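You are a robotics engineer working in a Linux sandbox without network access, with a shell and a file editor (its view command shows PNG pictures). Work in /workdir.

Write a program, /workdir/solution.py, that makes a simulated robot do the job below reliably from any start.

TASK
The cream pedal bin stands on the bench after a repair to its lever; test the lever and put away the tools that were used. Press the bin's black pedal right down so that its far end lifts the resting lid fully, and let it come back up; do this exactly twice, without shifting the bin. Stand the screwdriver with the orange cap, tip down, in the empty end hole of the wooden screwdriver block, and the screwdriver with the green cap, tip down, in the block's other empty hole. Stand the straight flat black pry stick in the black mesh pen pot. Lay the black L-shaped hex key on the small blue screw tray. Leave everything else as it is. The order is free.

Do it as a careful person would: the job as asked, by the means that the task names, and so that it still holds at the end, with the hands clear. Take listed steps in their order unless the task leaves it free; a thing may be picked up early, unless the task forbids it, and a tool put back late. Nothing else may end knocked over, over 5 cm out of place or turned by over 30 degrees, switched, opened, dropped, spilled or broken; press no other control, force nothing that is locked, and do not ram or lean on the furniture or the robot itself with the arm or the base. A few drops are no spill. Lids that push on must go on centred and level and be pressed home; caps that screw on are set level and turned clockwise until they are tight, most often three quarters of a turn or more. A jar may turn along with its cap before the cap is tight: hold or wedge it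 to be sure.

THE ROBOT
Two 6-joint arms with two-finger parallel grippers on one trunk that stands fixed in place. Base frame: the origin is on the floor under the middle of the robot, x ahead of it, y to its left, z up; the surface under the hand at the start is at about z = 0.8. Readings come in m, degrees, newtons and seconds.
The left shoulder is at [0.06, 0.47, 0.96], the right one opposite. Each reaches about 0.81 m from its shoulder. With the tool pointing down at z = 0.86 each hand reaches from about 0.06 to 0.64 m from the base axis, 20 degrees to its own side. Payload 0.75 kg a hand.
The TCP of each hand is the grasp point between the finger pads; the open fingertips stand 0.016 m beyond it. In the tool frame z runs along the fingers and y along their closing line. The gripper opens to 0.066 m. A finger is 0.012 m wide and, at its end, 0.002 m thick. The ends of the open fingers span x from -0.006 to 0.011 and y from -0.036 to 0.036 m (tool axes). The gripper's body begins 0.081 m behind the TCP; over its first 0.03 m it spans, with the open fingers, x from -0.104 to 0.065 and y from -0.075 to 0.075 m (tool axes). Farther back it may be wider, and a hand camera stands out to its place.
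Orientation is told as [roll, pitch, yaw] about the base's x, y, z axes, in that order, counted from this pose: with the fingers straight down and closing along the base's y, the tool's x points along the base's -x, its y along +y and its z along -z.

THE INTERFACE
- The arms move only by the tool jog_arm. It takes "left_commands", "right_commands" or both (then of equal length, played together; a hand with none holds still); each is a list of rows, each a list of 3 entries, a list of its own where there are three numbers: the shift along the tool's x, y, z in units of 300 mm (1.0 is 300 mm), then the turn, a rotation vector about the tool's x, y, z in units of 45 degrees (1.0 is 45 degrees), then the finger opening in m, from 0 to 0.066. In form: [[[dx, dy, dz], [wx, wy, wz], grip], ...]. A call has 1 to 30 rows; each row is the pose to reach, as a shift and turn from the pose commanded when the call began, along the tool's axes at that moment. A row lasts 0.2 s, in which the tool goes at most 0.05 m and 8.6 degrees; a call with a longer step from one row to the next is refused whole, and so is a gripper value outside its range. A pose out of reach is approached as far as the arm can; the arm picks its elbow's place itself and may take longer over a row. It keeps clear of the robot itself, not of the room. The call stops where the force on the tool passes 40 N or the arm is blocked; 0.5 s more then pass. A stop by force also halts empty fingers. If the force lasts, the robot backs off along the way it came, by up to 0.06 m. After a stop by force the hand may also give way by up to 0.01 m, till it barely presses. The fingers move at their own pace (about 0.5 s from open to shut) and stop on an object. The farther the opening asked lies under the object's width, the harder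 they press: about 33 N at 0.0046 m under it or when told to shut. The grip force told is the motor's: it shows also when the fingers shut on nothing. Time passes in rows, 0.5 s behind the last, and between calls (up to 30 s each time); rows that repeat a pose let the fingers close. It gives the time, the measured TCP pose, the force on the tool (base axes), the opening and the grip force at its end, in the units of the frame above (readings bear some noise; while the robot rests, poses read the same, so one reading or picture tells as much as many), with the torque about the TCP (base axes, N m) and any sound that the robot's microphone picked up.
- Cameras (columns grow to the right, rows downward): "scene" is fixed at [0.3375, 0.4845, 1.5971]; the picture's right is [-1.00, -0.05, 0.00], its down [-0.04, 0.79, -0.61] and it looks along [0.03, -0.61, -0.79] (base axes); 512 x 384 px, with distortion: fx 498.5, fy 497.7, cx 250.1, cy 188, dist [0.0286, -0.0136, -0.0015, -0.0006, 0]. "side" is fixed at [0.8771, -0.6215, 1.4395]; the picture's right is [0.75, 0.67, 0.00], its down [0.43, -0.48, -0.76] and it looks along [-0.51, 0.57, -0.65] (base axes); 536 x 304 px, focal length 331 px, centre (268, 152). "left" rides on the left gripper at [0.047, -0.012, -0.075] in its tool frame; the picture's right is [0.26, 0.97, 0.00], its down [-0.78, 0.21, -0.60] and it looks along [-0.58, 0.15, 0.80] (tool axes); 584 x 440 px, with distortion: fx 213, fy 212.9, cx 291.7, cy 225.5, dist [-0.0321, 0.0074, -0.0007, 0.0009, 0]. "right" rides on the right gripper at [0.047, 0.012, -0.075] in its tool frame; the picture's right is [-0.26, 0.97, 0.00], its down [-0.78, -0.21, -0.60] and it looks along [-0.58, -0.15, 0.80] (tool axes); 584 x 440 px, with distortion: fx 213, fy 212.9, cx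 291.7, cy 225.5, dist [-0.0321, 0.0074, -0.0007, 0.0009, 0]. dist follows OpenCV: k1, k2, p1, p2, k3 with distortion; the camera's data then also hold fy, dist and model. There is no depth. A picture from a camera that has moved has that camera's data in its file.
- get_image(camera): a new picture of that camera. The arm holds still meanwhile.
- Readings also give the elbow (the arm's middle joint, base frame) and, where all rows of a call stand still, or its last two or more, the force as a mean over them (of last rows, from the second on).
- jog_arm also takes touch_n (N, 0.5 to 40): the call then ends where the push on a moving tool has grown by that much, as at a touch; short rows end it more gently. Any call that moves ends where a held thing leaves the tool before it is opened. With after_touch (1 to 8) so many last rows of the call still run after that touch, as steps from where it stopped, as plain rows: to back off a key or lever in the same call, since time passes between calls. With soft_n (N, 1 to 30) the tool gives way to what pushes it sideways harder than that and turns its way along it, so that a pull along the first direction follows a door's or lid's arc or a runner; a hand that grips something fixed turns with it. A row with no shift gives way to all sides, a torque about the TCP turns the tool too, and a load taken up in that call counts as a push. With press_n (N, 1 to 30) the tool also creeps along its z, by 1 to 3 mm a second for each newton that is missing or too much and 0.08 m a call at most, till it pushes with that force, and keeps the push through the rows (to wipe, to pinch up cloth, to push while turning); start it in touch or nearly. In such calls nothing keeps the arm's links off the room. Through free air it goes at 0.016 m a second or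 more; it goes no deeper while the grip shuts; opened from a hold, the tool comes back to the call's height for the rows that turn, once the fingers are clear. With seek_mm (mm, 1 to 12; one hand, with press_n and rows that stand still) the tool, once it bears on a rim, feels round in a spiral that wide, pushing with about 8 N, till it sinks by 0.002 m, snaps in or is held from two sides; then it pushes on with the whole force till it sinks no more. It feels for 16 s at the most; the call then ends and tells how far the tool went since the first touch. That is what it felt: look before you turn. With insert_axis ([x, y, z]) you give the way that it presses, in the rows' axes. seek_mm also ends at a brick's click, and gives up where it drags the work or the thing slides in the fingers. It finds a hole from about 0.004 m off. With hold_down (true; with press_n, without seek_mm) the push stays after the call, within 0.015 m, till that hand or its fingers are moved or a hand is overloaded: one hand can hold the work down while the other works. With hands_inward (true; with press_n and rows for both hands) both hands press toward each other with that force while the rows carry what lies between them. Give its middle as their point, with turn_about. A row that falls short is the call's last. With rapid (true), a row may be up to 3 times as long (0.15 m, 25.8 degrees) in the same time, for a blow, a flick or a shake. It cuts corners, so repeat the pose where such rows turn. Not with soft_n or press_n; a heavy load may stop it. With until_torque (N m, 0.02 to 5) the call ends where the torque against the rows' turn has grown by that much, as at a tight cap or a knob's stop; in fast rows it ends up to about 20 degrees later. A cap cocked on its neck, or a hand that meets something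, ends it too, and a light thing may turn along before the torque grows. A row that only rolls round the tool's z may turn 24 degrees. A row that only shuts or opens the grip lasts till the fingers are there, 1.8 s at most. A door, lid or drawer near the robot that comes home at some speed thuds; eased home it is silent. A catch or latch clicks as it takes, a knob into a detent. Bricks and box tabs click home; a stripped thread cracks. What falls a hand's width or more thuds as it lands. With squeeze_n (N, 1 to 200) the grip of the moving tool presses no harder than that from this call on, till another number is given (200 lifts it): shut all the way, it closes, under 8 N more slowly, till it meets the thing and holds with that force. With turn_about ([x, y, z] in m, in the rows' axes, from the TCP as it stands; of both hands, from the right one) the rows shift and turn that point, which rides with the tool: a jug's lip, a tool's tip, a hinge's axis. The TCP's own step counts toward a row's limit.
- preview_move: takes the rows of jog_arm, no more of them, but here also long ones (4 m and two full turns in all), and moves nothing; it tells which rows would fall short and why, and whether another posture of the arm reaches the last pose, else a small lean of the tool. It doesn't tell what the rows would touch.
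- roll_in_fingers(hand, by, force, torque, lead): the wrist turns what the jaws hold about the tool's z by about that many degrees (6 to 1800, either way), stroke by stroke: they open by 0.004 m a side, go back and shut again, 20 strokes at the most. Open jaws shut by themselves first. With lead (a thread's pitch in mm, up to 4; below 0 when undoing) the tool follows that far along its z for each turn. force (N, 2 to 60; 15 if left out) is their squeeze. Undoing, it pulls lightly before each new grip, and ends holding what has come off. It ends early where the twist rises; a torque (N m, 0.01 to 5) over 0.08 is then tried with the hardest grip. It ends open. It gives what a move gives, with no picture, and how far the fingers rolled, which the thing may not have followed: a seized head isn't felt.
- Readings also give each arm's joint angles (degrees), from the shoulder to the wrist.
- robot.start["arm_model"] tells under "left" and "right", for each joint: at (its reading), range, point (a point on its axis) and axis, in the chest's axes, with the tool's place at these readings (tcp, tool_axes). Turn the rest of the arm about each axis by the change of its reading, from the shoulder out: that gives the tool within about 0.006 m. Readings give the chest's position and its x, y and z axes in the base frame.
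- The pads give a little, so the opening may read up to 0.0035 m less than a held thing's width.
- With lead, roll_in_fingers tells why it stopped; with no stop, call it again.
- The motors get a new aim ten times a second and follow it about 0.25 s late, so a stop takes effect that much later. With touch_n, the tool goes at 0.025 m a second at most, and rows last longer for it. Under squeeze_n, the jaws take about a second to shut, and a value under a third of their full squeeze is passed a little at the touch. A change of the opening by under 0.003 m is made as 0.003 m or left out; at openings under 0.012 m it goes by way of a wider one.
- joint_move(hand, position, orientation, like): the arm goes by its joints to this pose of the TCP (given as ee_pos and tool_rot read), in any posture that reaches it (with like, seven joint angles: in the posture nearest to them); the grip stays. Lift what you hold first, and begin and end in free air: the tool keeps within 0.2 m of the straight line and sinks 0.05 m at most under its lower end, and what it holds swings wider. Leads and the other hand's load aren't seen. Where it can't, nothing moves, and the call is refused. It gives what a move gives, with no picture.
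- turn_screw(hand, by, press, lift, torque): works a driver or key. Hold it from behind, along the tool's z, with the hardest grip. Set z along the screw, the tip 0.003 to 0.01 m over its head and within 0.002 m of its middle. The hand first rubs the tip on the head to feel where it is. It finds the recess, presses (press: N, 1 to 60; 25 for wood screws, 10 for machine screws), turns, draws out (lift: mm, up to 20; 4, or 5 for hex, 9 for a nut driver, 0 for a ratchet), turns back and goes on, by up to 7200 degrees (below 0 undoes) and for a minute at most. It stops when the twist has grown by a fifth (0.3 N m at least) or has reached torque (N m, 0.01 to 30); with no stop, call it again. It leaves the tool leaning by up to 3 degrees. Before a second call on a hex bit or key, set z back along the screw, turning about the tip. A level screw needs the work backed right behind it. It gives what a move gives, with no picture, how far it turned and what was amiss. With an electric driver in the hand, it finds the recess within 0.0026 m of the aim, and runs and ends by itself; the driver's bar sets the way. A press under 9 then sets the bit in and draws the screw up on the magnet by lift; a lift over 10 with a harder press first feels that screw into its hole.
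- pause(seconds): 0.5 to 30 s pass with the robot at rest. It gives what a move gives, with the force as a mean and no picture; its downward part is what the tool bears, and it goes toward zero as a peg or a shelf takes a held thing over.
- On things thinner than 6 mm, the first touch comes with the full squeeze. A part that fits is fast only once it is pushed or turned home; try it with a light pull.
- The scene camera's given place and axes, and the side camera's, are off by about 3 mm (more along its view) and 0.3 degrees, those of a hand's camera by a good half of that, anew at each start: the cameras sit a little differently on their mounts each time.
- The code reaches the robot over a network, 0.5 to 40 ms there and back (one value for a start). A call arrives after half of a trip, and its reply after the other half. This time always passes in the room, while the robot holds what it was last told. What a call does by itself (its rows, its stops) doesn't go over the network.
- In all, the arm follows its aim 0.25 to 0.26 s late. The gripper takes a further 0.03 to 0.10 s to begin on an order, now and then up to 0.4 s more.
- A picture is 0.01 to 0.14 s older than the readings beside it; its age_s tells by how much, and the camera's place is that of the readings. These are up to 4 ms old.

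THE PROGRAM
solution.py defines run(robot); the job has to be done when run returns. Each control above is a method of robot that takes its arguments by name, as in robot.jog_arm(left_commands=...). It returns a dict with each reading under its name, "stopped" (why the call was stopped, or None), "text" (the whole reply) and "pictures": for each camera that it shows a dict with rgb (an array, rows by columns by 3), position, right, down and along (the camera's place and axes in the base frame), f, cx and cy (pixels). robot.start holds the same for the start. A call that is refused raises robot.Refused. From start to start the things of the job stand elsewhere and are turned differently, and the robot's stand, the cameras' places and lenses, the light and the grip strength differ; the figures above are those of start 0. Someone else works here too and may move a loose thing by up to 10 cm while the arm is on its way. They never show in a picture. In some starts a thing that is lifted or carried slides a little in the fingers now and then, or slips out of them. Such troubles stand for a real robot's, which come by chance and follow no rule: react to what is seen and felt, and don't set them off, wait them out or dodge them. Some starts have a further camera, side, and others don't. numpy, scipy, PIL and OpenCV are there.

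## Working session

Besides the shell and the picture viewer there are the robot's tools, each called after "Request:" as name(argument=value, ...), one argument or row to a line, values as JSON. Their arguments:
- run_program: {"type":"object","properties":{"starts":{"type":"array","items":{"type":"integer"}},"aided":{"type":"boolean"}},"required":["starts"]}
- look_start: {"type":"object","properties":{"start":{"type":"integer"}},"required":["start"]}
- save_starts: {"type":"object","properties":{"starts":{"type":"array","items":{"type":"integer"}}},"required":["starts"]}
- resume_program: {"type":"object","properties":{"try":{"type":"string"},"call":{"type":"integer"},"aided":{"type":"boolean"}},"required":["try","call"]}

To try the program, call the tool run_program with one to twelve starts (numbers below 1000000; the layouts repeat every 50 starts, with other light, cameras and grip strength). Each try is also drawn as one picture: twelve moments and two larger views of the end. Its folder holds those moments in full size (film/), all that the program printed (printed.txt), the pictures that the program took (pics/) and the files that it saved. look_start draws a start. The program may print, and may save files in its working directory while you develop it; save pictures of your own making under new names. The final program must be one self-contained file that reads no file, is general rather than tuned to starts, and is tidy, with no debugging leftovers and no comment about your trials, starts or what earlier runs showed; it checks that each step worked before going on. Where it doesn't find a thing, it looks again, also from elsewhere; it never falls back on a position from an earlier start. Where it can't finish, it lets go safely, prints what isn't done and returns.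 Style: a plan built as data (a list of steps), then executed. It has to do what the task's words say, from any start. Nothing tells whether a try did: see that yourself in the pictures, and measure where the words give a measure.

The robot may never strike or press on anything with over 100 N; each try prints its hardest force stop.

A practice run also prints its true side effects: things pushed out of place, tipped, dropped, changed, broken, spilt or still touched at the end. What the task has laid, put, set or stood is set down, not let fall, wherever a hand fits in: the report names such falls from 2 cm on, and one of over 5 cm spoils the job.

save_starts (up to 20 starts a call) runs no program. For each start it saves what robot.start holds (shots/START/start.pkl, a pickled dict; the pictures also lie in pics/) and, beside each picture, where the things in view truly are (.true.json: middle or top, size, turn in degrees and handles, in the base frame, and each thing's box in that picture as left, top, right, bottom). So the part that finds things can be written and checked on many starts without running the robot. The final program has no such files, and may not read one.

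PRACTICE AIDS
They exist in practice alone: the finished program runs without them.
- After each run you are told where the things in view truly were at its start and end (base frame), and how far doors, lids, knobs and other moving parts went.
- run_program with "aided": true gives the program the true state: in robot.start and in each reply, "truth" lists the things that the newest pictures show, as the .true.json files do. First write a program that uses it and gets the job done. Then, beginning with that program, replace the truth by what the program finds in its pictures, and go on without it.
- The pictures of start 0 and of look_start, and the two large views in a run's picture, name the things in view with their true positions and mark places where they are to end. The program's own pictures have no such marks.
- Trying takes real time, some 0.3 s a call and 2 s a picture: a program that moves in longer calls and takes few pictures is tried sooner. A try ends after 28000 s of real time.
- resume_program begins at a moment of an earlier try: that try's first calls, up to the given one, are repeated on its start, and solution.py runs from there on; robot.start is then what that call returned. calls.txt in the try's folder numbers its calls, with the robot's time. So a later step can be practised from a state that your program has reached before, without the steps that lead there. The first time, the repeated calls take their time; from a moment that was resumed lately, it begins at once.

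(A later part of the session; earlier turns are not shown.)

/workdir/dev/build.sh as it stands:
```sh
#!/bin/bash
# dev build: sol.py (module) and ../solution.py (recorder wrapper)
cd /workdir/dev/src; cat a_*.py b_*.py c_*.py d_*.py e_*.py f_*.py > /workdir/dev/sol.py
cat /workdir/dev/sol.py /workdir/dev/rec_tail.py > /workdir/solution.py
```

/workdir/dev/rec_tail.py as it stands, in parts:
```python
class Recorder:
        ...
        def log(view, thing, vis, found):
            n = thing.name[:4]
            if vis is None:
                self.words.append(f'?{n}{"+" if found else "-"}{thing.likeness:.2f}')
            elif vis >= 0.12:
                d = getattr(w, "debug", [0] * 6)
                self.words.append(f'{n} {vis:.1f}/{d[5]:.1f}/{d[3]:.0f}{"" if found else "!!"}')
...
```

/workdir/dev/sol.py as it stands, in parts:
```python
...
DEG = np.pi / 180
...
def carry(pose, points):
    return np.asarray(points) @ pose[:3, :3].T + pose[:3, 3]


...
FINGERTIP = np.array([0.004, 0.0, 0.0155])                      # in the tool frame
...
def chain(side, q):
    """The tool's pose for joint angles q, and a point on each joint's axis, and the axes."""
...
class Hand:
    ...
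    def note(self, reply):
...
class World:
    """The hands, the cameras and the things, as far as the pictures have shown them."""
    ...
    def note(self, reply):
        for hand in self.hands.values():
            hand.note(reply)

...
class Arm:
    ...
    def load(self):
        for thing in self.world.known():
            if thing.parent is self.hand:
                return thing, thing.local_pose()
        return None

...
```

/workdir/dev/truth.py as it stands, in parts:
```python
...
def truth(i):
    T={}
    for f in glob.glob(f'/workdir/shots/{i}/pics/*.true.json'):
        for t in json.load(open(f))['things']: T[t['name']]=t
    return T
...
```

```bash
cd /workdir; cut -c1-210 runs/008_start0/printed.txt | grep -A40 "lay the hex" | grep -E "low|grip" | head -40;  cut -c1-210 runs/008_start0/printed.txt | grep -A90 "stand the green" | grep -E "low|grip" | head -70; cut -c1-200 runs/009_start0/printed.txt | grep -v wait
```

```text
      low [0.1 0.6 9.2] [-4.1 -2.9  4.7] lag 5.3
      low [1.4 1.2 7.6] [2.9 3.8 5.4] lag 5.7
      low [ 1.4 -0.2  5.9] [3.1 2.6 4.6] lag 6.0
      low [-0.3 -0.8  4.1] [2.5 1.9 4.2] lag 6.3
      low [-0.8 -0.9  2.2] [-4.7 -5.3  3.9] lag 4.2
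      low [-0.7 -0.7  1.6] [-10.7 -12.    9.4] lag 5.6
      low [-0.3 -0.4  1.5] [-13.9 -16.   12.6] lag 7.5
      low [-0.1 -0.2  1.4] [-15.4 -16.6  17. ] lag 9.4
   grip 0.0046 height 0.0014186665612393456
   doubt 0.6 {'yellow driver', 'block', 'hex key', 'screw tray'}
      low [0.  0.4 7.6] [4.2 2.  6.4] lag 5.4
      low [ 0.  -1.6  5.1] [1.4 0.1 6.1] lag 4.9
      low [-1.2  1.3  2.6] [-11.4  -3.9   3.9] lag 2.1
      low [1.  2.3 2.2] [-0.2  0.1  5.1] lag 5.2
      low [1.8 0.3 1.4] [5.9 0.5 6.5] lag 6.3
      low [0.7 1.2 1.1] [-3.8 -1.7  6.7] lag 8.0
      low [-0.9  0.6  9.1] [-4.4 -6.5  4.8] lag 4.1
      low [2.2 0.  9. ] [-1.6 -1.   5.9] lag 5.9
      low [ 0.7 -0.1  7. ] [-3.6 -4.7  3.6] lag 5.9
      low [ 0.2 -0.3  4.1] [2.4 0.9 5. ] lag 6.7
      low [ 0.5 -0.2  2.3] [2.1 1.  4.8] lag 6.7
      low [0.  0.9 0.8] [2.  3.4 4.9] lag 7.2
      low [0.1 1.4 0.6] [ 0.   7.1 13.1] lag 9.0
      low [0.2 1.2 0.6] [-5.3 -3.5 10.8] lag 8.5
      low [-0.9  0.6  9.1] [-4.4 -6.5  4.8] lag 4.1
      low [2.2 0.  9. ] [-1.6 -1.   5.9] lag 5.9
      low [ 0.7 -0.1  7. ] [-3.6 -4.7  3.6] lag 5.9
      low [ 0.2 -0.3  4.1] [2.4 0.9 5. ] lag 6.7
      low [ 0.5 -0.2  2.3] [2.1 1.  4.8] lag 6.7
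      low [0.  0.9 0.8] [2.  3.4 4.9] lag 7.2
      low [0.1 1.4 0.6] [ 0.   7.1 13.1] lag 9.0
      low [0.2 1.2 0.6] [-5.3 -3.5 10.8] lag 8.5
      low [0.1 0.9 0.6] [-7.9 -8.4  7.9] lag 10.6
   grip 0.0125 height 0.0006470675826170114
   doubt 2.3 {'yellow driver', 'green driver', 'block'}
   doubt 1.4 {'green driver', 'block', 'screw tray', 'orange driver', 'hex key', 'pry stick', 'blue driver', 'yellow driver'}
   doubt 0.9 {'green driver', 'block', 'screw tray', 'orange driver', 'hex key', 'pry stick', 'blue driver', 'yellow driver'}
   doubt 1.9 {'yellow driver', 'green driver', 'blue driver'}
   doubt 1.1 {'green driver', 'block', 'screw tray', 'orange driver', 'hex key', 'pry stick', 'blue driver', 'yellow driver'}
      low [-1.6 -0.6 32.1] [-13.8 -13.5   2.1] lag -0.1
      low [-0.1 -0.1 29.1] [-15.6 -14.3   2.5] lag -1.0
      low [ 3.   2.7 30.6] [4.1 3.9 5.2] lag 5.9
      low [-1.7  1.  26.3] [15.2 13.3 -4.3] lag -15.9
      low [-1.6 -0.1 21.9] [-2.  -0.5  3.3] lag 4.9
      low [-0.3 -0.6 19.3] [-0.4 -0.1  4.9] lag 5.0
      low [ 0.9  0.  17.1] [3.4 4.5 5.4] lag 6.1
      low [-2.3 -0.5 12.4] [-14.4 -14.4   1.8] lag 0.4
      low [-0.8 -0.9  9.1] [-13.3 -14.1   1.9] lag -0.7
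      low [ 2.5  0.4 10.7] [2.3 3.3 5.1] lag 6.1
      low [-1.3  0.5  6.8] [-1.4 -2.4  3.5] lag 5.8
      low [-0.6  1.   6.4] [3.8 3.4 4. ] lag 7.5
      low [-1.1  0.6  3.7] [2.4 4.6 5.3] lag 6.9
      low [ 0.1 -0.4  0.9] [-3.1  1.2  5. ] lag 6.1
      low [ 1.3 -0.3  1. ] [-3.4 -5.   5.2] lag 8.1
      low [1.1 0.1 1. ] [-12.  -14.1   5.6] lag 7.6
      low [1.  0.4 1. ] [-4.1 -7.2  5.7] lag 9.8
   after {'yellow driver', 'green driver', 'block', 'blue driver'} [-0.0148  0.001   0.1339]
      low [-0.8 -0.5  6.1] [2.3 7.  3.9] lag 4.3
      low [0.3 0.1 6.2] [-5.  -7.5  4.9] lag 3.9
      low [ 0.3 -0.4  4.2] [ -6.3 -13.3   2.5] lag 3.9
      low [-0.1 -1.   2.3] [ -5.7 -12.4   3.5] lag 3.9
      low [1.5 0.1 0.6] [-0.9  2.8  6.8] lag 6.5
      low [1.5 0.1 0.5] [ 1.3 -1.4  4.1] lag 8.4
      low [1.5 0.2 0.5] [1.4 0.5 8.7] lag 10.4
      low [1.5 0.3 0.4] [3.4 4.5 9.5] lag 12.2
   grip 0.0125 height 0.0003593978582766555
   doubt 2.8 {'yellow driver', 'orange driver', 'blue driver'}
   doubt 1.5 {'green driver', 'block', 'screw tray', 'orange driver', 'pry stick', 'blue driver', 'yellow driver'}
   doubt 0.9 {'green driver', 'block', 'screw tray', 'orange driver', 'bin', 'pry stick', 'blue driver', 'yellow driver'}
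   doubt 1.5 {'yellow driver', 'green driver', 'orange driver', 'blue driver'}
   doubt 1.0 {'green driver', 'block', 'screw tray', 'orange driver', 'pry stick', 'blue driver', 'yellow driver'}
      low [-0.3 -1.  38.6] [-7.4 -8.1  3.3] lag 2.7
      low [-1.   0.9 36.8] [4.  4.2 4.2] lag 7.5
      low [-0.1  0.2 34.5] [-0.8 -0.3  5. ] lag 7.1
      low [-0.5  0.1 32. ] [2.2 4.  4.5] lag 6.5
      low [-0.8  0.  27.8] [-5.2 -4.6  3.5] lag 4.4
      low [-0.1  0.3 25.7] [ 0.6 -1.8  4.7] lag 5.6
      low [ 0.   1.3 24.7] [3.5 4.7 4.4] lag 6.7
      low [-0.5 -0.2 20.6] [3.  6.1 4.6] lag 4.5
      low [-0.3  0.4 19.6] [-6.6 -8.2  3.5] lag 3.3
      low [-1.8  0.3 14.7] [-12.6 -13.5   2.5] lag 1.4
      low [-0.1 -0.6 12.2] [-11.5 -14.6   2. ] lag 0.9
      low [ 1.1  1.1 12.5] [0.7 2.1 4.2] lag 7.0
      low [-0.9  0.8  9.1] [1.  0.3 3.6] lag 6.8
      low [-1.4  0.3  8. ] [3.  4.4 5. ] lag 7.9
      low [-0.8 -0.5  5.8] [0.  2.8 4.7] lag 7.8
      low [0.8 0.3 3.3] [2.  4.7 4.7] lag 7.2
      low [-1.1 -0.1  0.8] [ -9.2 -12.6   3.1] lag 4.3
      low [-0.9  0.1  0.8] [-12.7 -14.7   5.5] lag 6.2
      low [0.6 0.8 1. ] [-14.5 -11.7   6.4] lag 8.6
      low [2.4 1.7 0.8] [4.5 7.2 6.4] lag 11.5
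[[ 0.36 -0.34  0.87  0.63]
 [-0.32 -0.92 -0.23 -0.29]
 [ 0.88 -0.19 -0.44  1.08]
 [ 0.    0.    0.    1.  ]]
arrive lag [ 0.07 -0.05  0.53  0.87  0.28 -0.08] read [ 0.07 -0.05  0.53  0.87  0.28 -0.08] tip [-4.05  0.25 -5.64]
j2 1 lag [-0.02  0.08 -0.02  0.52 -0.18 -0.26] read [-0.02  0.08  0.98  0.52 -0.18 -0.26] tip [-4.13 -0.78 -9.43]
j2 2 lag [-0.02  0.17 -0.39  0.69 -0.06 -0.3 ] read [-0.02  0.17  1.61  0.69 -0.06 -0.3 ] tip [ -6.9   -2.27 -15.56]
j2 2.3 lag [-0.04  0.16 -0.3   0.47 -0.09 -0.15] read [-0.04  0.16  2.    0.47 -0.09 -0.15] tip [ -7.79  -3.46 -17.95]
j2 2.6 lag [-0.03  0.23  0.01  0.27 -0.11  0.21] read [-0.03  0.23  2.61  0.27 -0.11  0.21] tip [ -9.62  -4.49 -22.77]
j2 1 lag [-0.03  0.26  0.84  0.33  0.01  0.02] read [-0.03  0.26  1.84  0.33  0.01  0.02] tip [ -7.04  -3.45 -17.42]
j2 0 lag [-0.02  0.19  0.76  0.64  0.03 -0.2 ] read [-0.02  0.19  0.76  0.64  0.03 -0.2 ] tip [-3.8  -0.71 -9.3 ]
j2 0.3 lag [-0.05  0.23  0.31  0.62 -0.02 -0.04] read [-0.05  0.23  0.61  0.62 -0.02 -0.04] tip [-2.92 -0.42 -8.42]
j3 1 lag [-0.02  0.25  0.65 -0.05  0.02  0.16] read [-0.02  0.25  0.65  0.95  0.02  0.16] tip [-3.67  0.61 -9.56]
j3 2 lag [-0.04  0.24  0.61  0.49 -0.07 -0.13] read [-0.04  0.24  0.61  2.49 -0.07 -0.13] tip [ -6.05   3.8  -12.21]
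j3 2.3 lag [-0.04  0.26  0.59  0.16 -0.09 -0.06] read [-0.04  0.26  0.59  2.46 -0.09 -0.06] tip [ -5.89   3.96 -12.19]
j3 2.6 lag [-0.09  0.31  0.53  0.44 -0.16 -0.16] read [-0.09  0.31  0.53  3.04 -0.16 -0.16] tip [ -6.41   5.07 -13.31]
j3 1 lag [-0.1   0.34  0.53  0.33 -0.16  0.04] read [-0.1   0.34  0.53  1.33 -0.16  0.04] tip [ -3.39   1.52 -10.21]
j3 0 lag [-0.06  0.34  0.59  0.73 -0.14 -0.12] read [-0.06  0.34  0.59  0.73 -0.14 -0.12] tip [-2.83  0.15 -9.54]
j3 0.3 lag [-0.05  0.34  0.58  0.15 -0.1   0.31] read [-0.05  0.34  0.58  0.45 -0.1   0.31] tip [-2.21  0.11 -8.76]
j4 1 lag [-0.03  0.45  0.43  0.47 -0.57  0.28] read [-0.03  0.45  0.43  0.47  0.43  0.28] tip [-2.56 -1.49 -9.34]
j4 2 lag [-0.05  0.39  0.53  0.19 -0.44  0.16] read [-0.05  0.39  0.53  0.19  1.56  0.16] tip [-4.2  -7.17 -9.78]
j4 2.3 lag [-0.05  0.43  0.55  0.25 -0.37  0.23] read [-0.05  0.43  0.55  0.25  1.93  0.23] tip [ -4.9   -8.42 -10.63]
j4 2.6 lag [-0.05  0.42  0.49  0.41 -0.56  0.15] read [-0.05  0.42  0.49  0.41  2.04  0.15] tip [ -5.2   -8.54 -10.54]
j4 1 lag [-0.04  0.37  0.63  0.35  0.59 -0.05] read [-0.04  0.37  0.63  0.35  1.59 -0.05] tip [ -5.04  -7.29 -10.65]
j4 0 lag [-0.06  0.41  0.51  0.11  0.01  0.34] read [-0.06  0.41  0.51  0.11  0.01  0.34] tip [-1.48 -0.99 -8.4 ]
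j4 0.3 lag [-0.05  0.46  0.48  0.12 -0.37  0.3 ] read [-0.05  0.46  0.48  0.12 -0.07  0.3 ] tip [-1.3  -0.47 -8.6 ]
down [ 0.    0.38  1.36 -1.58 -0.77  2.22]
approach lag [-0.19 -0.31  0.16  0.48  0.03 -0.15] read [-0.19 -0.31  0.16  0.48  0.03 -0.15] tip [-0.97 -1.62  0.96]
approach lag [-0.19 -0.06  0.01  0.29 -0.   -0.04] read [-0.19 -0.06  0.01  0.29 -0.   -0.04] tip [ 0.1  -1.38 -0.06]
approach lag [-0.16  0.03 -0.24  0.44  0.14 -0.02] read [-0.16  0.03 -0.24  0.44  0.14 -0.02] tip [ 0.47 -0.83  0.49]
approach lag [-0.17 -0.1  -0.11  0.5   0.27 -0.16] read [-0.17 -0.1  -0.11  0.5   0.27 -0.16] tip [-0.37 -1.72  0.64]
down lag [-0.19 -0.14 -0.09  0.67  0.11 -0.52] read [-0.19 -0.07  0.19  0.36 -0.04 -0.08] tip [-0.59 -1.54  0.59]
down lag [-0.17 -0.1  -0.18  0.7   0.25 -0.55] read [-0.17  0.05  0.38  0.07 -0.06  0.33] tip [-0.61 -1.62  0.57]
down lag [-0.2  -0.13 -0.15  0.74  0.13 -0.65] read [-0.2   0.09  0.68 -0.2  -0.34  0.68] tip [-0.54 -1.59  0.67]
down lag [-0.15 -0.05 -0.2   0.69  0.25 -0.53] read [-0.15  0.24  0.89 -0.57 -0.37  1.24] tip [-0.51 -1.42  0.37]
down lag [-0.17 -0.05 -0.19  0.69  0.13 -0.53] read [-0.17  0.33  1.17 -0.9  -0.64  1.69] tip [-0.29 -1.14  0.39]
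down lag [-0.17 -0.12 -0.08  0.65  0.1  -0.49] read [-0.17  0.34  1.54 -1.25 -0.81  2.19] tip [-0.59 -1.34  0.39]
down lag [-0.19 -0.1  -0.23  0.77  0.13 -0.65] read [-0.19  0.45  1.66 -1.46 -0.93  2.47] tip [-0.29 -1.34  0.89]
down lag [-0.15 -0.13 -0.07  0.66  0.21 -0.48] read [-0.15  0.5   2.07 -1.9  -1.    3.1 ] tip [-0.81 -1.62  0.27]
down lag [-0.15 -0.08 -0.16  0.51  0.21 -0.35] read [-0.15  0.64  2.24 -2.37 -1.14  3.68] tip [-0.18 -1.51  0.81]
down lag [-0.15 -0.07 -0.27  0.66  0.17 -0.61] read [-0.15  0.74  2.37 -2.55 -1.31  3.87] tip [-0.06 -1.14  1.19]
down lag [-0.15 -0.05 -0.22  0.72  0.13 -0.57] read [-0.15  0.86  2.67 -2.81 -1.49  4.36] tip [-0.29 -0.94  0.49]
down lag [-0.12  0.   -0.26  0.69  0.24 -0.49] read [-0.12  1.    2.88 -3.18 -1.52  4.9 ] tip [-0.26 -0.96  0.29]
down lag [-0.14 -0.   -0.3   0.74  0.23 -0.55] read [-0.14  1.09  3.09 -3.47 -1.65  5.29] tip [-0.16 -1.06  0.49]
down lag [-0.12 -0.04 -0.08  0.45  0.09 -0.31] read [-0.12  1.16  3.54 -4.09 -1.92  5.99] tip [-0.26 -1.04 -0.01]
down lag [-0.14 -0.07 -0.08  0.48  0.08 -0.36] read [-0.14  1.23  3.78 -4.4  -2.07  6.41] tip [-0.26 -1.24  0.19]
joint_move lag [-0.14  1.21  1.05 -0.01 -0.23  0.15] read [-0.14  1.21  1.05 -0.01 -0.23  0.15] tip [ -2.56  -2.29 -20.43]
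clock: 96.9
left_ee_pos: [0.2573, 0.4724, 1.1016]
left_tool_rot: [-0.5, -0.6, 0.0]
left_ft_force: [0.0, -1.0, 0.4]
left_moment: [-0.02, 0.03, 0.08]
left_gripper_width: 0.0661
left_grip_force: 0.1
left_joint angles: [-1.2, -30.4, 0.0, 110.3, 0.5, 99.5, -1.1]
left_elbow: [-0.04, 0.4682, 1.249]
right_ee_pos: [0.6273, -0.2888, 1.062]
right_tool_rot: [-19.9, 60.5, 142.2]
right_ft_force: [-8.4, -6.7, -6.6]
right_moment: [0.09, -0.18, 0.34]
right_gripper_width: 0.0661
right_grip_force: 0.1
right_joint angles: [29.9, 21.2, 0.0, 81.1, -63.1, 44.8, -89.8]
right_elbow: [0.2019, -0.3879, 1.218]
chest position: [0.0001, -0.0001, 0.96]
chest axes: [[1.0, 0.0, 0.0], [0.0, 1.0, 0.0], [0.0, 0.0, 1.0]]
approach lag [-0.25  0.25  0.01  0.32  0.02  0.14] read [-0.25  0.25  0.01  0.32  0.02  0.14] tip [ 0.44 -1.68 -3.32]
approach lag [-0.13  0.19  0.24 -0.01  0.2   0.28] read [-0.13  0.19  0.24 -0.01  0.2   0.28] tip [-0.46 -2.2  -3.89]
approach lag [-0.13  0.26 -0.08  0.41  0.38 -0.  ] read [-0.13  0.26 -0.08  0.41  0.38 -0.  ] tip [-0.43 -1.75 -3.28]
```

View /workdir/start0/pics/000_scene.png

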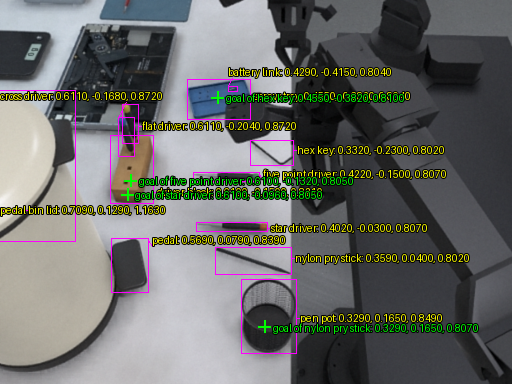

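```bash
cd /workdir; ls runs/008_start0 runs/008_start0/film | head -40; cat dev/mock.py; cat dev/replay.py; cat dev/truth.py
```

```text
runs/008_start0:
calls.txt
code.py
film
film.png
log.pkl
pics
printed.txt
solution.py

runs/008_start0/film:
00_0s.png
01_28s.png
02_51s.png
03_66s.png
04_83s.png
05_99s.png
06_131s.png
07_165s.png
08_217s.png
09_274s.png
10_363s.png
11_439s.png
from dbg import *; import io,contextlib,traceback
class Mock:
    class Refused(Exception): pass
    def __init__(s,i):
        s.i=i; s.T=truth(i); s.start=start(i); s.calls=0; s.rows=0; s.pics=0; s.q={}; s.g={h:OPEN for h in SIDES}
        w=World(); w.note(s.start); s.q={h:w.hands[h].read for h in SIDES}; s.width={h:OPEN for h in SIDES}
    def attach(s,job):
        s.job=job; w=job.world
        for n,t in w.things.items():
            if n in STANDING: t.put(stood_in(STANDING[n]),STOOD,w.things['block'])
            else: t.put(true_pose(n,s.T),spread(0,0,0,0)); t.likeness=1
        b=w.things['bin']; d=np.array(s.T['pedal bin lid']['centre'][:2])-b.pose()[:2,3]; b.base=shift(b.pose()[:3,3])@turn(Z*np.arctan2(d[1],d[0]))
        s.looks=0
        def see(v): s.looks+=1; return set(w.things)
        w.see=see; w.doubt=lambda *a:0.0015*(s.looks-s.mark<2); s.mark=0
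        ch=job.check_hold
        def check(*a): s.mark=s.looks; return ch(*a)
        job.check_hold=check
        def view(c):
            s.pics+=1; return w.first_views.get(c)
        job.view=view
        for arm in job.arms.values():
            def lower(tool,point,beyond,step=0.002,arm=arm): arm.glide(tool); return 0.0,True
            arm.lower=lower; arm.lag_toward=lambda p:np.zeros(6)
    def reply(s):
        o={'stopped':None}
        for h in SIDES:
            t=chain(h,s.q[h])[0]; o[h+'_ee_pos']=t[:3,3]; o[h+'_tool_rot']=Rotation.from_matrix(t[:3,:3]@np.diag([-1,1,-1])).as_euler('xyz',degrees=True); o[h+'_gripper_width']=s.width[h]; o[h+'_ft_force']=[0,0,0]
        return o
    def pause(s,seconds): return s.reply()
    def jog_arm(s,**kw):
        (k,rows),=kw.items(); h=k.split('_')[0]; t0=chain(h,s.q[h])[0]; prev=np.eye(4); s.calls+=1; s.rows+=len(rows)
        for d,r,g in rows:
            st=shift(np.array(d)*.3)@turn(np.array(r)*45*DEG)
            assert np.linalg.norm((st-prev)[:3,3])<.05 and np.linalg.norm(rotation_vector(inverse(prev)@st))<8.6*DEG
            if np.linalg.norm(np.array(r)*45-rotation_vector(prev)/DEG)>25: print('  WRAP',r,file=sys.stderr)
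            prev=st
        s.q[h]=joints_for(h,t0@st)
        if g>0: s.width[h]=g
        elif s.width[h]>0.0135:
            p=carry(chain(h,s.q[h])[0],FINGERTIP); s.width[h]=0 if p[2]>0.83 else 0.013 if s.width[h]>0.024 else 0.005
        return s.reply()
if __name__=='__main__':
    for i in (map(int,sys.argv[1:])):
        m=Mock(i); out=io.StringIO(); t0=time.time()
        try:
            with contextlib.redirect_stdout(out): sol.run(m)
        except Exception: out.write(traceback.format_exc())
        L=[l for l in out.getvalue().splitlines() if not l.startswith(('      ','==','   doubt','   after','   grip','   clutter'))or 'Error' in l]
        print(i,'%.0fs'%(time.time()-t0),m.calls,m.rows,m.pics,'|'.join(l.strip()[:int(os.environ.get('W',25))] if 'cost' in l else '\n  '+l for l in L) ,flush=True)
from dbg import *; import io,contextlib
class Replay:
    class Refused(Exception): pass
    def __init__(s,L): s.L=L; s.k=0; s.start=L[0][2]
    def __getattr__(s,name):
        def call(**kw):
            s.k+=1
            if s.k>=len(s.L) or s.k>s.last: raise KeyboardInterrupt
            n,kw0,o=s.L[s.k]
            if n!=name: print('DIVERGED',s.k,n,name); raise KeyboardInterrupt
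            return o
        return call
def replay(run,want,sc=1,last=None):
    ns={}; exec(open(f'/workdir/runs/{run}/code.py').read(),ns)
    L=pickle.load(open(f'/workdir/runs/{run}/log.pkl','rb')); r=Replay(L); r.last=last or max(want); rec=ns['Recorder'](r); ims={}
    def on(w,v,k):
        if k in want: ims[k]=draw(w,v,sc); cv2.putText(ims[k],str(k),(5,20),0,0.7,(0,0,255),2)
    rec.on_view=on
    try:
        with contextlib.redirect_stdout(io.StringIO()): ns['real_run'](rec)
    except KeyboardInterrupt: pass
    return [ims[k] for k in want if k in ims],rec
if __name__=='__main__':
    want=[int(a) for a in sys.argv[2:]]; sc=int(os.environ.get('SC',1)); ims,_=replay(sys.argv[1],want,sc); sheet(ims,min(len(ims),3 if sc==1 else 2))
import json,glob,pickle,os
def truth(i):
    T={}
    for f in glob.glob(f'/workdir/shots/{i}/pics/*.true.json'):
        for t in json.load(open(f))['things']: T[t['name']]=t
    return T
def start(i): return pickle.load(open(f'/workdir/shots/{i}/start.pkl','rb'))
IDS=sorted(int(a) for a in os.listdir('/workdir/shots'))
```

```bash
cd /workdir/dev; bash build.sh; cat dbg.py; cat > give.py <<'E'
from dbg import *
L=pickle.load(open('/workdir/runs/008_start0/log.pkl','rb'))
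np.set_printoptions(precision=2,suppress=True)
for k,side,pt in ((38,'left',FINGERTIP),(70,'left',FINGERTIP),(95,'right',FINGERTIP),(135,'right',FINGERTIP),(188,'right',np.array([-0.087,0,0.04]))):
    w=World(); w.note(L[k][2]) if 'left_ee_pos' in L[k][2] else None
    q=w.hands[side].read; T,P,A=chain(side,q); p=carry(T,pt); J=np.cross(A,p-P).T
    for K in ([6,6,9,3,3,3],[6,6,6,2,2,2],[6,6,6,1,1,1]):
        C=J@np.diag(DEG/np.array(K))@J.T
        print(k,K,q/DEG,'give',C[:,2]/C[2,2],'mm/N %.2f'%(C[2,2]*1000),'defl per 14N',J[2]*14/np.array(K))
E
OMP_NUM_THREADS=1 python give.py; python - <<'E'
import pickle,cv2,numpy as np
L=pickle.load(open('/workdir/runs/008_start0/log.pkl','rb'))
a=L[123][2]['pictures']['right']['rgb']; b=L[286][2]['pictures']['left']['rgb']
cv2.imwrite('/workdir/dev/s1.png',cv2.resize(np.hstack([a,b]),None,fx=1.6,fy=1.6,interpolation=cv2.INTER_CUBIC)[...,::-1])
E
python -c "
from truth import *
T=truth(0)
for n,t in T.items(): print(n,t.get('size'),t.get('centre'))"
```

```text
import sys,pickle,time,os; sys.path.insert(0,'/workdir/dev')
import sol; from sol import *; from truth import truth,start,IDS
np.set_printoptions(precision=1,suppress=True,linewidth=220)
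NAMES={'screw tray':'screw tray','block':'driver block','orange driver':'star driver','green driver':'five point driver','pen pot':'pen pot','bin':'pedal','hex key':'hex key','pry stick':'nylon pry stick','blue driver':'cross driver','yellow driver':'flat driver'}
def centre(t):
    n=t.name; off={'screw tray':[0,0,.0045],'block':[0,0,.021],'pen pot':[0,0,.049],'bin':[0,0,.039],'hex key':[0,0.0153,0],'pry stick':[0,0,0]}.get(n,[0.0605,0,0])
    return carry(t.pose(),off)
def errs(w,T):
    return {t.name:(centre(t)-T[NAMES[t.name]]['centre'])*1000 for t in w.known() if NAMES[t.name] in T}
def picture(view):
    s=view.tints['pale']+1.1; d=view.tints['orange']/2.5; r=(s+d)/2; return np.clip(np.stack([r+view.tints['blue']/3,(s-d)/2,r],-1)*220,0,255).astype(np.uint8)
def draw(w,view,sc=1):
    im=picture(view); im[view.free<.5]=im[view.free<.5]*[.8,.6,.6]+[40,0,0]
    im=cv2.resize(im,None,fx=sc,fy=sc,interpolation=cv2.INTER_CUBIC)
    for t in w.known():
        o=w.outline(view,t)
        if not len(o.points): continue
        u=view.project(carry(t.pose(),o.points))[0]; off,f,m=o.edges(view,u,2)
        for a,b,c in zip(u,off,f): cv2.circle(im,tuple(int(round(x)) for x in (a+.5)*sc-.5),1,(0,255,0) if c and abs(b)<1.2 else (0,0,255),-1)
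    c=np.zeros((440*sc,584*sc,3),np.uint8); im=im[:440*sc,:584*sc]; c[:im.shape[0],:im.shape[1]]=im; return c
def sheet(ims,cols,out='/workdir/dev/s0.png'):
    ims=list(ims)
    while len(ims)%cols: ims.append(ims[0]*0)
    cv2.imwrite(out,np.vstack([np.hstack(ims[i:i+cols]) for i in range(0,len(ims),cols)]))
def true_pose(name,T):
    t=T[NAMES[name]]; c=np.array(t['centre'],float); yaw=t.get('yaw',0)*DEG
    if name=='screw tray': return shift(c[:2],0.8)@turn(Z*yaw)
    if name=='block': return shift(c[:2],0.8)@turn(Z*yaw)
    if name=='pen pot': return shift(c[:2],0.8)
    if name=='bin': return shift(c[:2],0.8)@turn(Z*20*DEG)
    if name=='pry stick': return shift(c[:2],0.802)@turn(Z*yaw)
    if name=='hex key':
        h=np.array(t['handles'][0])-c; s=-np.sign(h@heading(yaw+np.pi/2)); return shift(c[:2],0.8025)@turn(Z*yaw)@turn(X*np.pi*(s<0))@shift(0,-0.0153,0)
    if name in STANDING: return shift(c)@ALONG_X@shift(-0.0605,0,0)
    return shift(c[:2],0.8068)@turn(Z*(yaw+np.pi/2))@shift(-0.0605,0,0)
38 [6, 6, 9, 3, 3, 3] [-45.95  49.66  64.99  41.86  43.79 -71.86] give [ 0.27 -0.25  1.  ] mm/N 1.48 defl per 14N [-0.   -1.48 -0.57  0.41 -0.2  -0.  ]
38 [6, 6, 6, 2, 2, 2] [-45.95  49.66  64.99  41.86  43.79 -71.86] give [ 0.31 -0.28  1.  ] mm/N 1.64 defl per 14N [-0.   -1.48 -0.85  0.62 -0.29 -0.  ]
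38 [6, 6, 6, 1, 1, 1] [-45.95  49.66  64.99  41.86  43.79 -71.86] give [ 0.36 -0.28  1.  ] mm/N 1.72 defl per 14N [-0.   -1.48 -0.85  1.24 -0.59 -0.  ]
70 [6, 6, 9, 3, 3, 3] [-45.94  49.88  64.5   41.22  43.66 -71.25] give [ 0.27 -0.25  1.  ] mm/N 1.49 defl per 14N [-0.   -1.48 -0.57  0.41 -0.21 -0.  ]
70 [6, 6, 6, 2, 2, 2] [-45.94  49.88  64.5   41.22  43.66 -71.25] give [ 0.31 -0.28  1.  ] mm/N 1.65 defl per 14N [-0.   -1.48 -0.86  0.61 -0.31 -0.  ]
70 [6, 6, 6, 1, 1, 1] [-45.94  49.88  64.5   41.22  43.66 -71.25] give [ 0.35 -0.29  1.  ] mm/N 1.73 defl per 14N [-0.   -1.48 -0.86  1.22 -0.62 -0.  ]
95 [6, 6, 9, 3, 3, 3] [ 43.52  18.94 115.21   0.3   43.26  87.4 ] give [0.52 0.5  1.  ] mm/N 0.52 defl per 14N [ 0.   -0.88 -0.35  0.02 -0.04  0.  ]
95 [6, 6, 6, 2, 2, 2] [ 43.52  18.94 115.21   0.3   43.26  87.4 ] give [0.6  0.58 1.  ] mm/N 0.56 defl per 14N [ 0.   -0.88 -0.52  0.02 -0.07  0.  ]
95 [6, 6, 6, 1, 1, 1] [ 43.52  18.94 115.21   0.3   43.26  87.4 ] give [0.62 0.61 1.  ] mm/N 0.57 defl per 14N [ 0.   -0.88 -0.52  0.05 -0.13  0.  ]
135 [6, 6, 9, 3, 3, 3] [ 55.08  24.76 111.31 -45.89  31.89  91.81] give [0.36 0.46 1.  ] mm/N 0.77 defl per 14N [ 0.   -1.06 -0.43 -0.26 -0.03  0.  ]
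135 [6, 6, 6, 2, 2, 2] [ 55.08  24.76 111.31 -45.89  31.89  91.81] give [0.41 0.53 1.  ] mm/N 0.85 defl per 14N [ 0.   -1.06 -0.64 -0.38 -0.05  0.  ]
135 [6, 6, 6, 1, 1, 1] [ 55.08  24.76 111.31 -45.89  31.89  91.81] give [0.45 0.52 1.  ] mm/N 0.88 defl per 14N [ 0.   -1.06 -0.64 -0.77 -0.09  0.  ]
188 [6, 6, 9, 3, 3, 3] [ 45.39  42.65  74.16 -72.18  45.3  -79.79] give [0.31 0.21 1.  ] mm/N 1.45 defl per 14N [ 0.   -1.44 -0.57 -0.52  0.11  0.01]
188 [6, 6, 6, 2, 2, 2] [ 45.39  42.65  74.16 -72.18  45.3  -79.79] give [0.36 0.22 1.  ] mm/N 1.62 defl per 14N [ 0.   -1.44 -0.86 -0.79  0.16  0.01]
188 [6, 6, 6, 1, 1, 1] [ 45.39  42.65  74.16 -72.18  45.3  -79.79] give [0.41 0.15 1.  ] mm/N 1.73 defl per 14N [ 0.   -1.44 -0.86 -1.57  0.32  0.03]
star driver [0.014, 0.014, 0.135] [0.402, -0.03, 0.807]
orange driver's hole [0.008, 0.008] None
five point driver [0.014, 0.014, 0.135] [0.422, -0.15, 0.807]
green driver's hole [0.008, 0.008] None
nylon pry stick [0.142, 0.006, 0.004] [0.359, 0.04, 0.802]
pen pot [0.08, 0.08, 0.098] [0.329, 0.165, 0.849]
hex key [0.095, 0.036, 0.005] [0.332, -0.23, 0.802]
screw tray [0.14, 0.1, 0.009] [0.455, -0.382, 0.804]
pedal None [0.569, 0.079, 0.839]
flat driver [0.014, 0.014, 0.135] [0.611, -0.204, 0.872]
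cross driver [0.014, 0.014, 0.135] [0.611, -0.168, 0.872]
battery link [0.021, 0.008, 0.002] [0.429, -0.415, 0.804]
driver block [0.144, 0.052, 0.042] [0.61, -0.15, 0.821]
pedal bin lid None [0.709, 0.129, 1.163]
```

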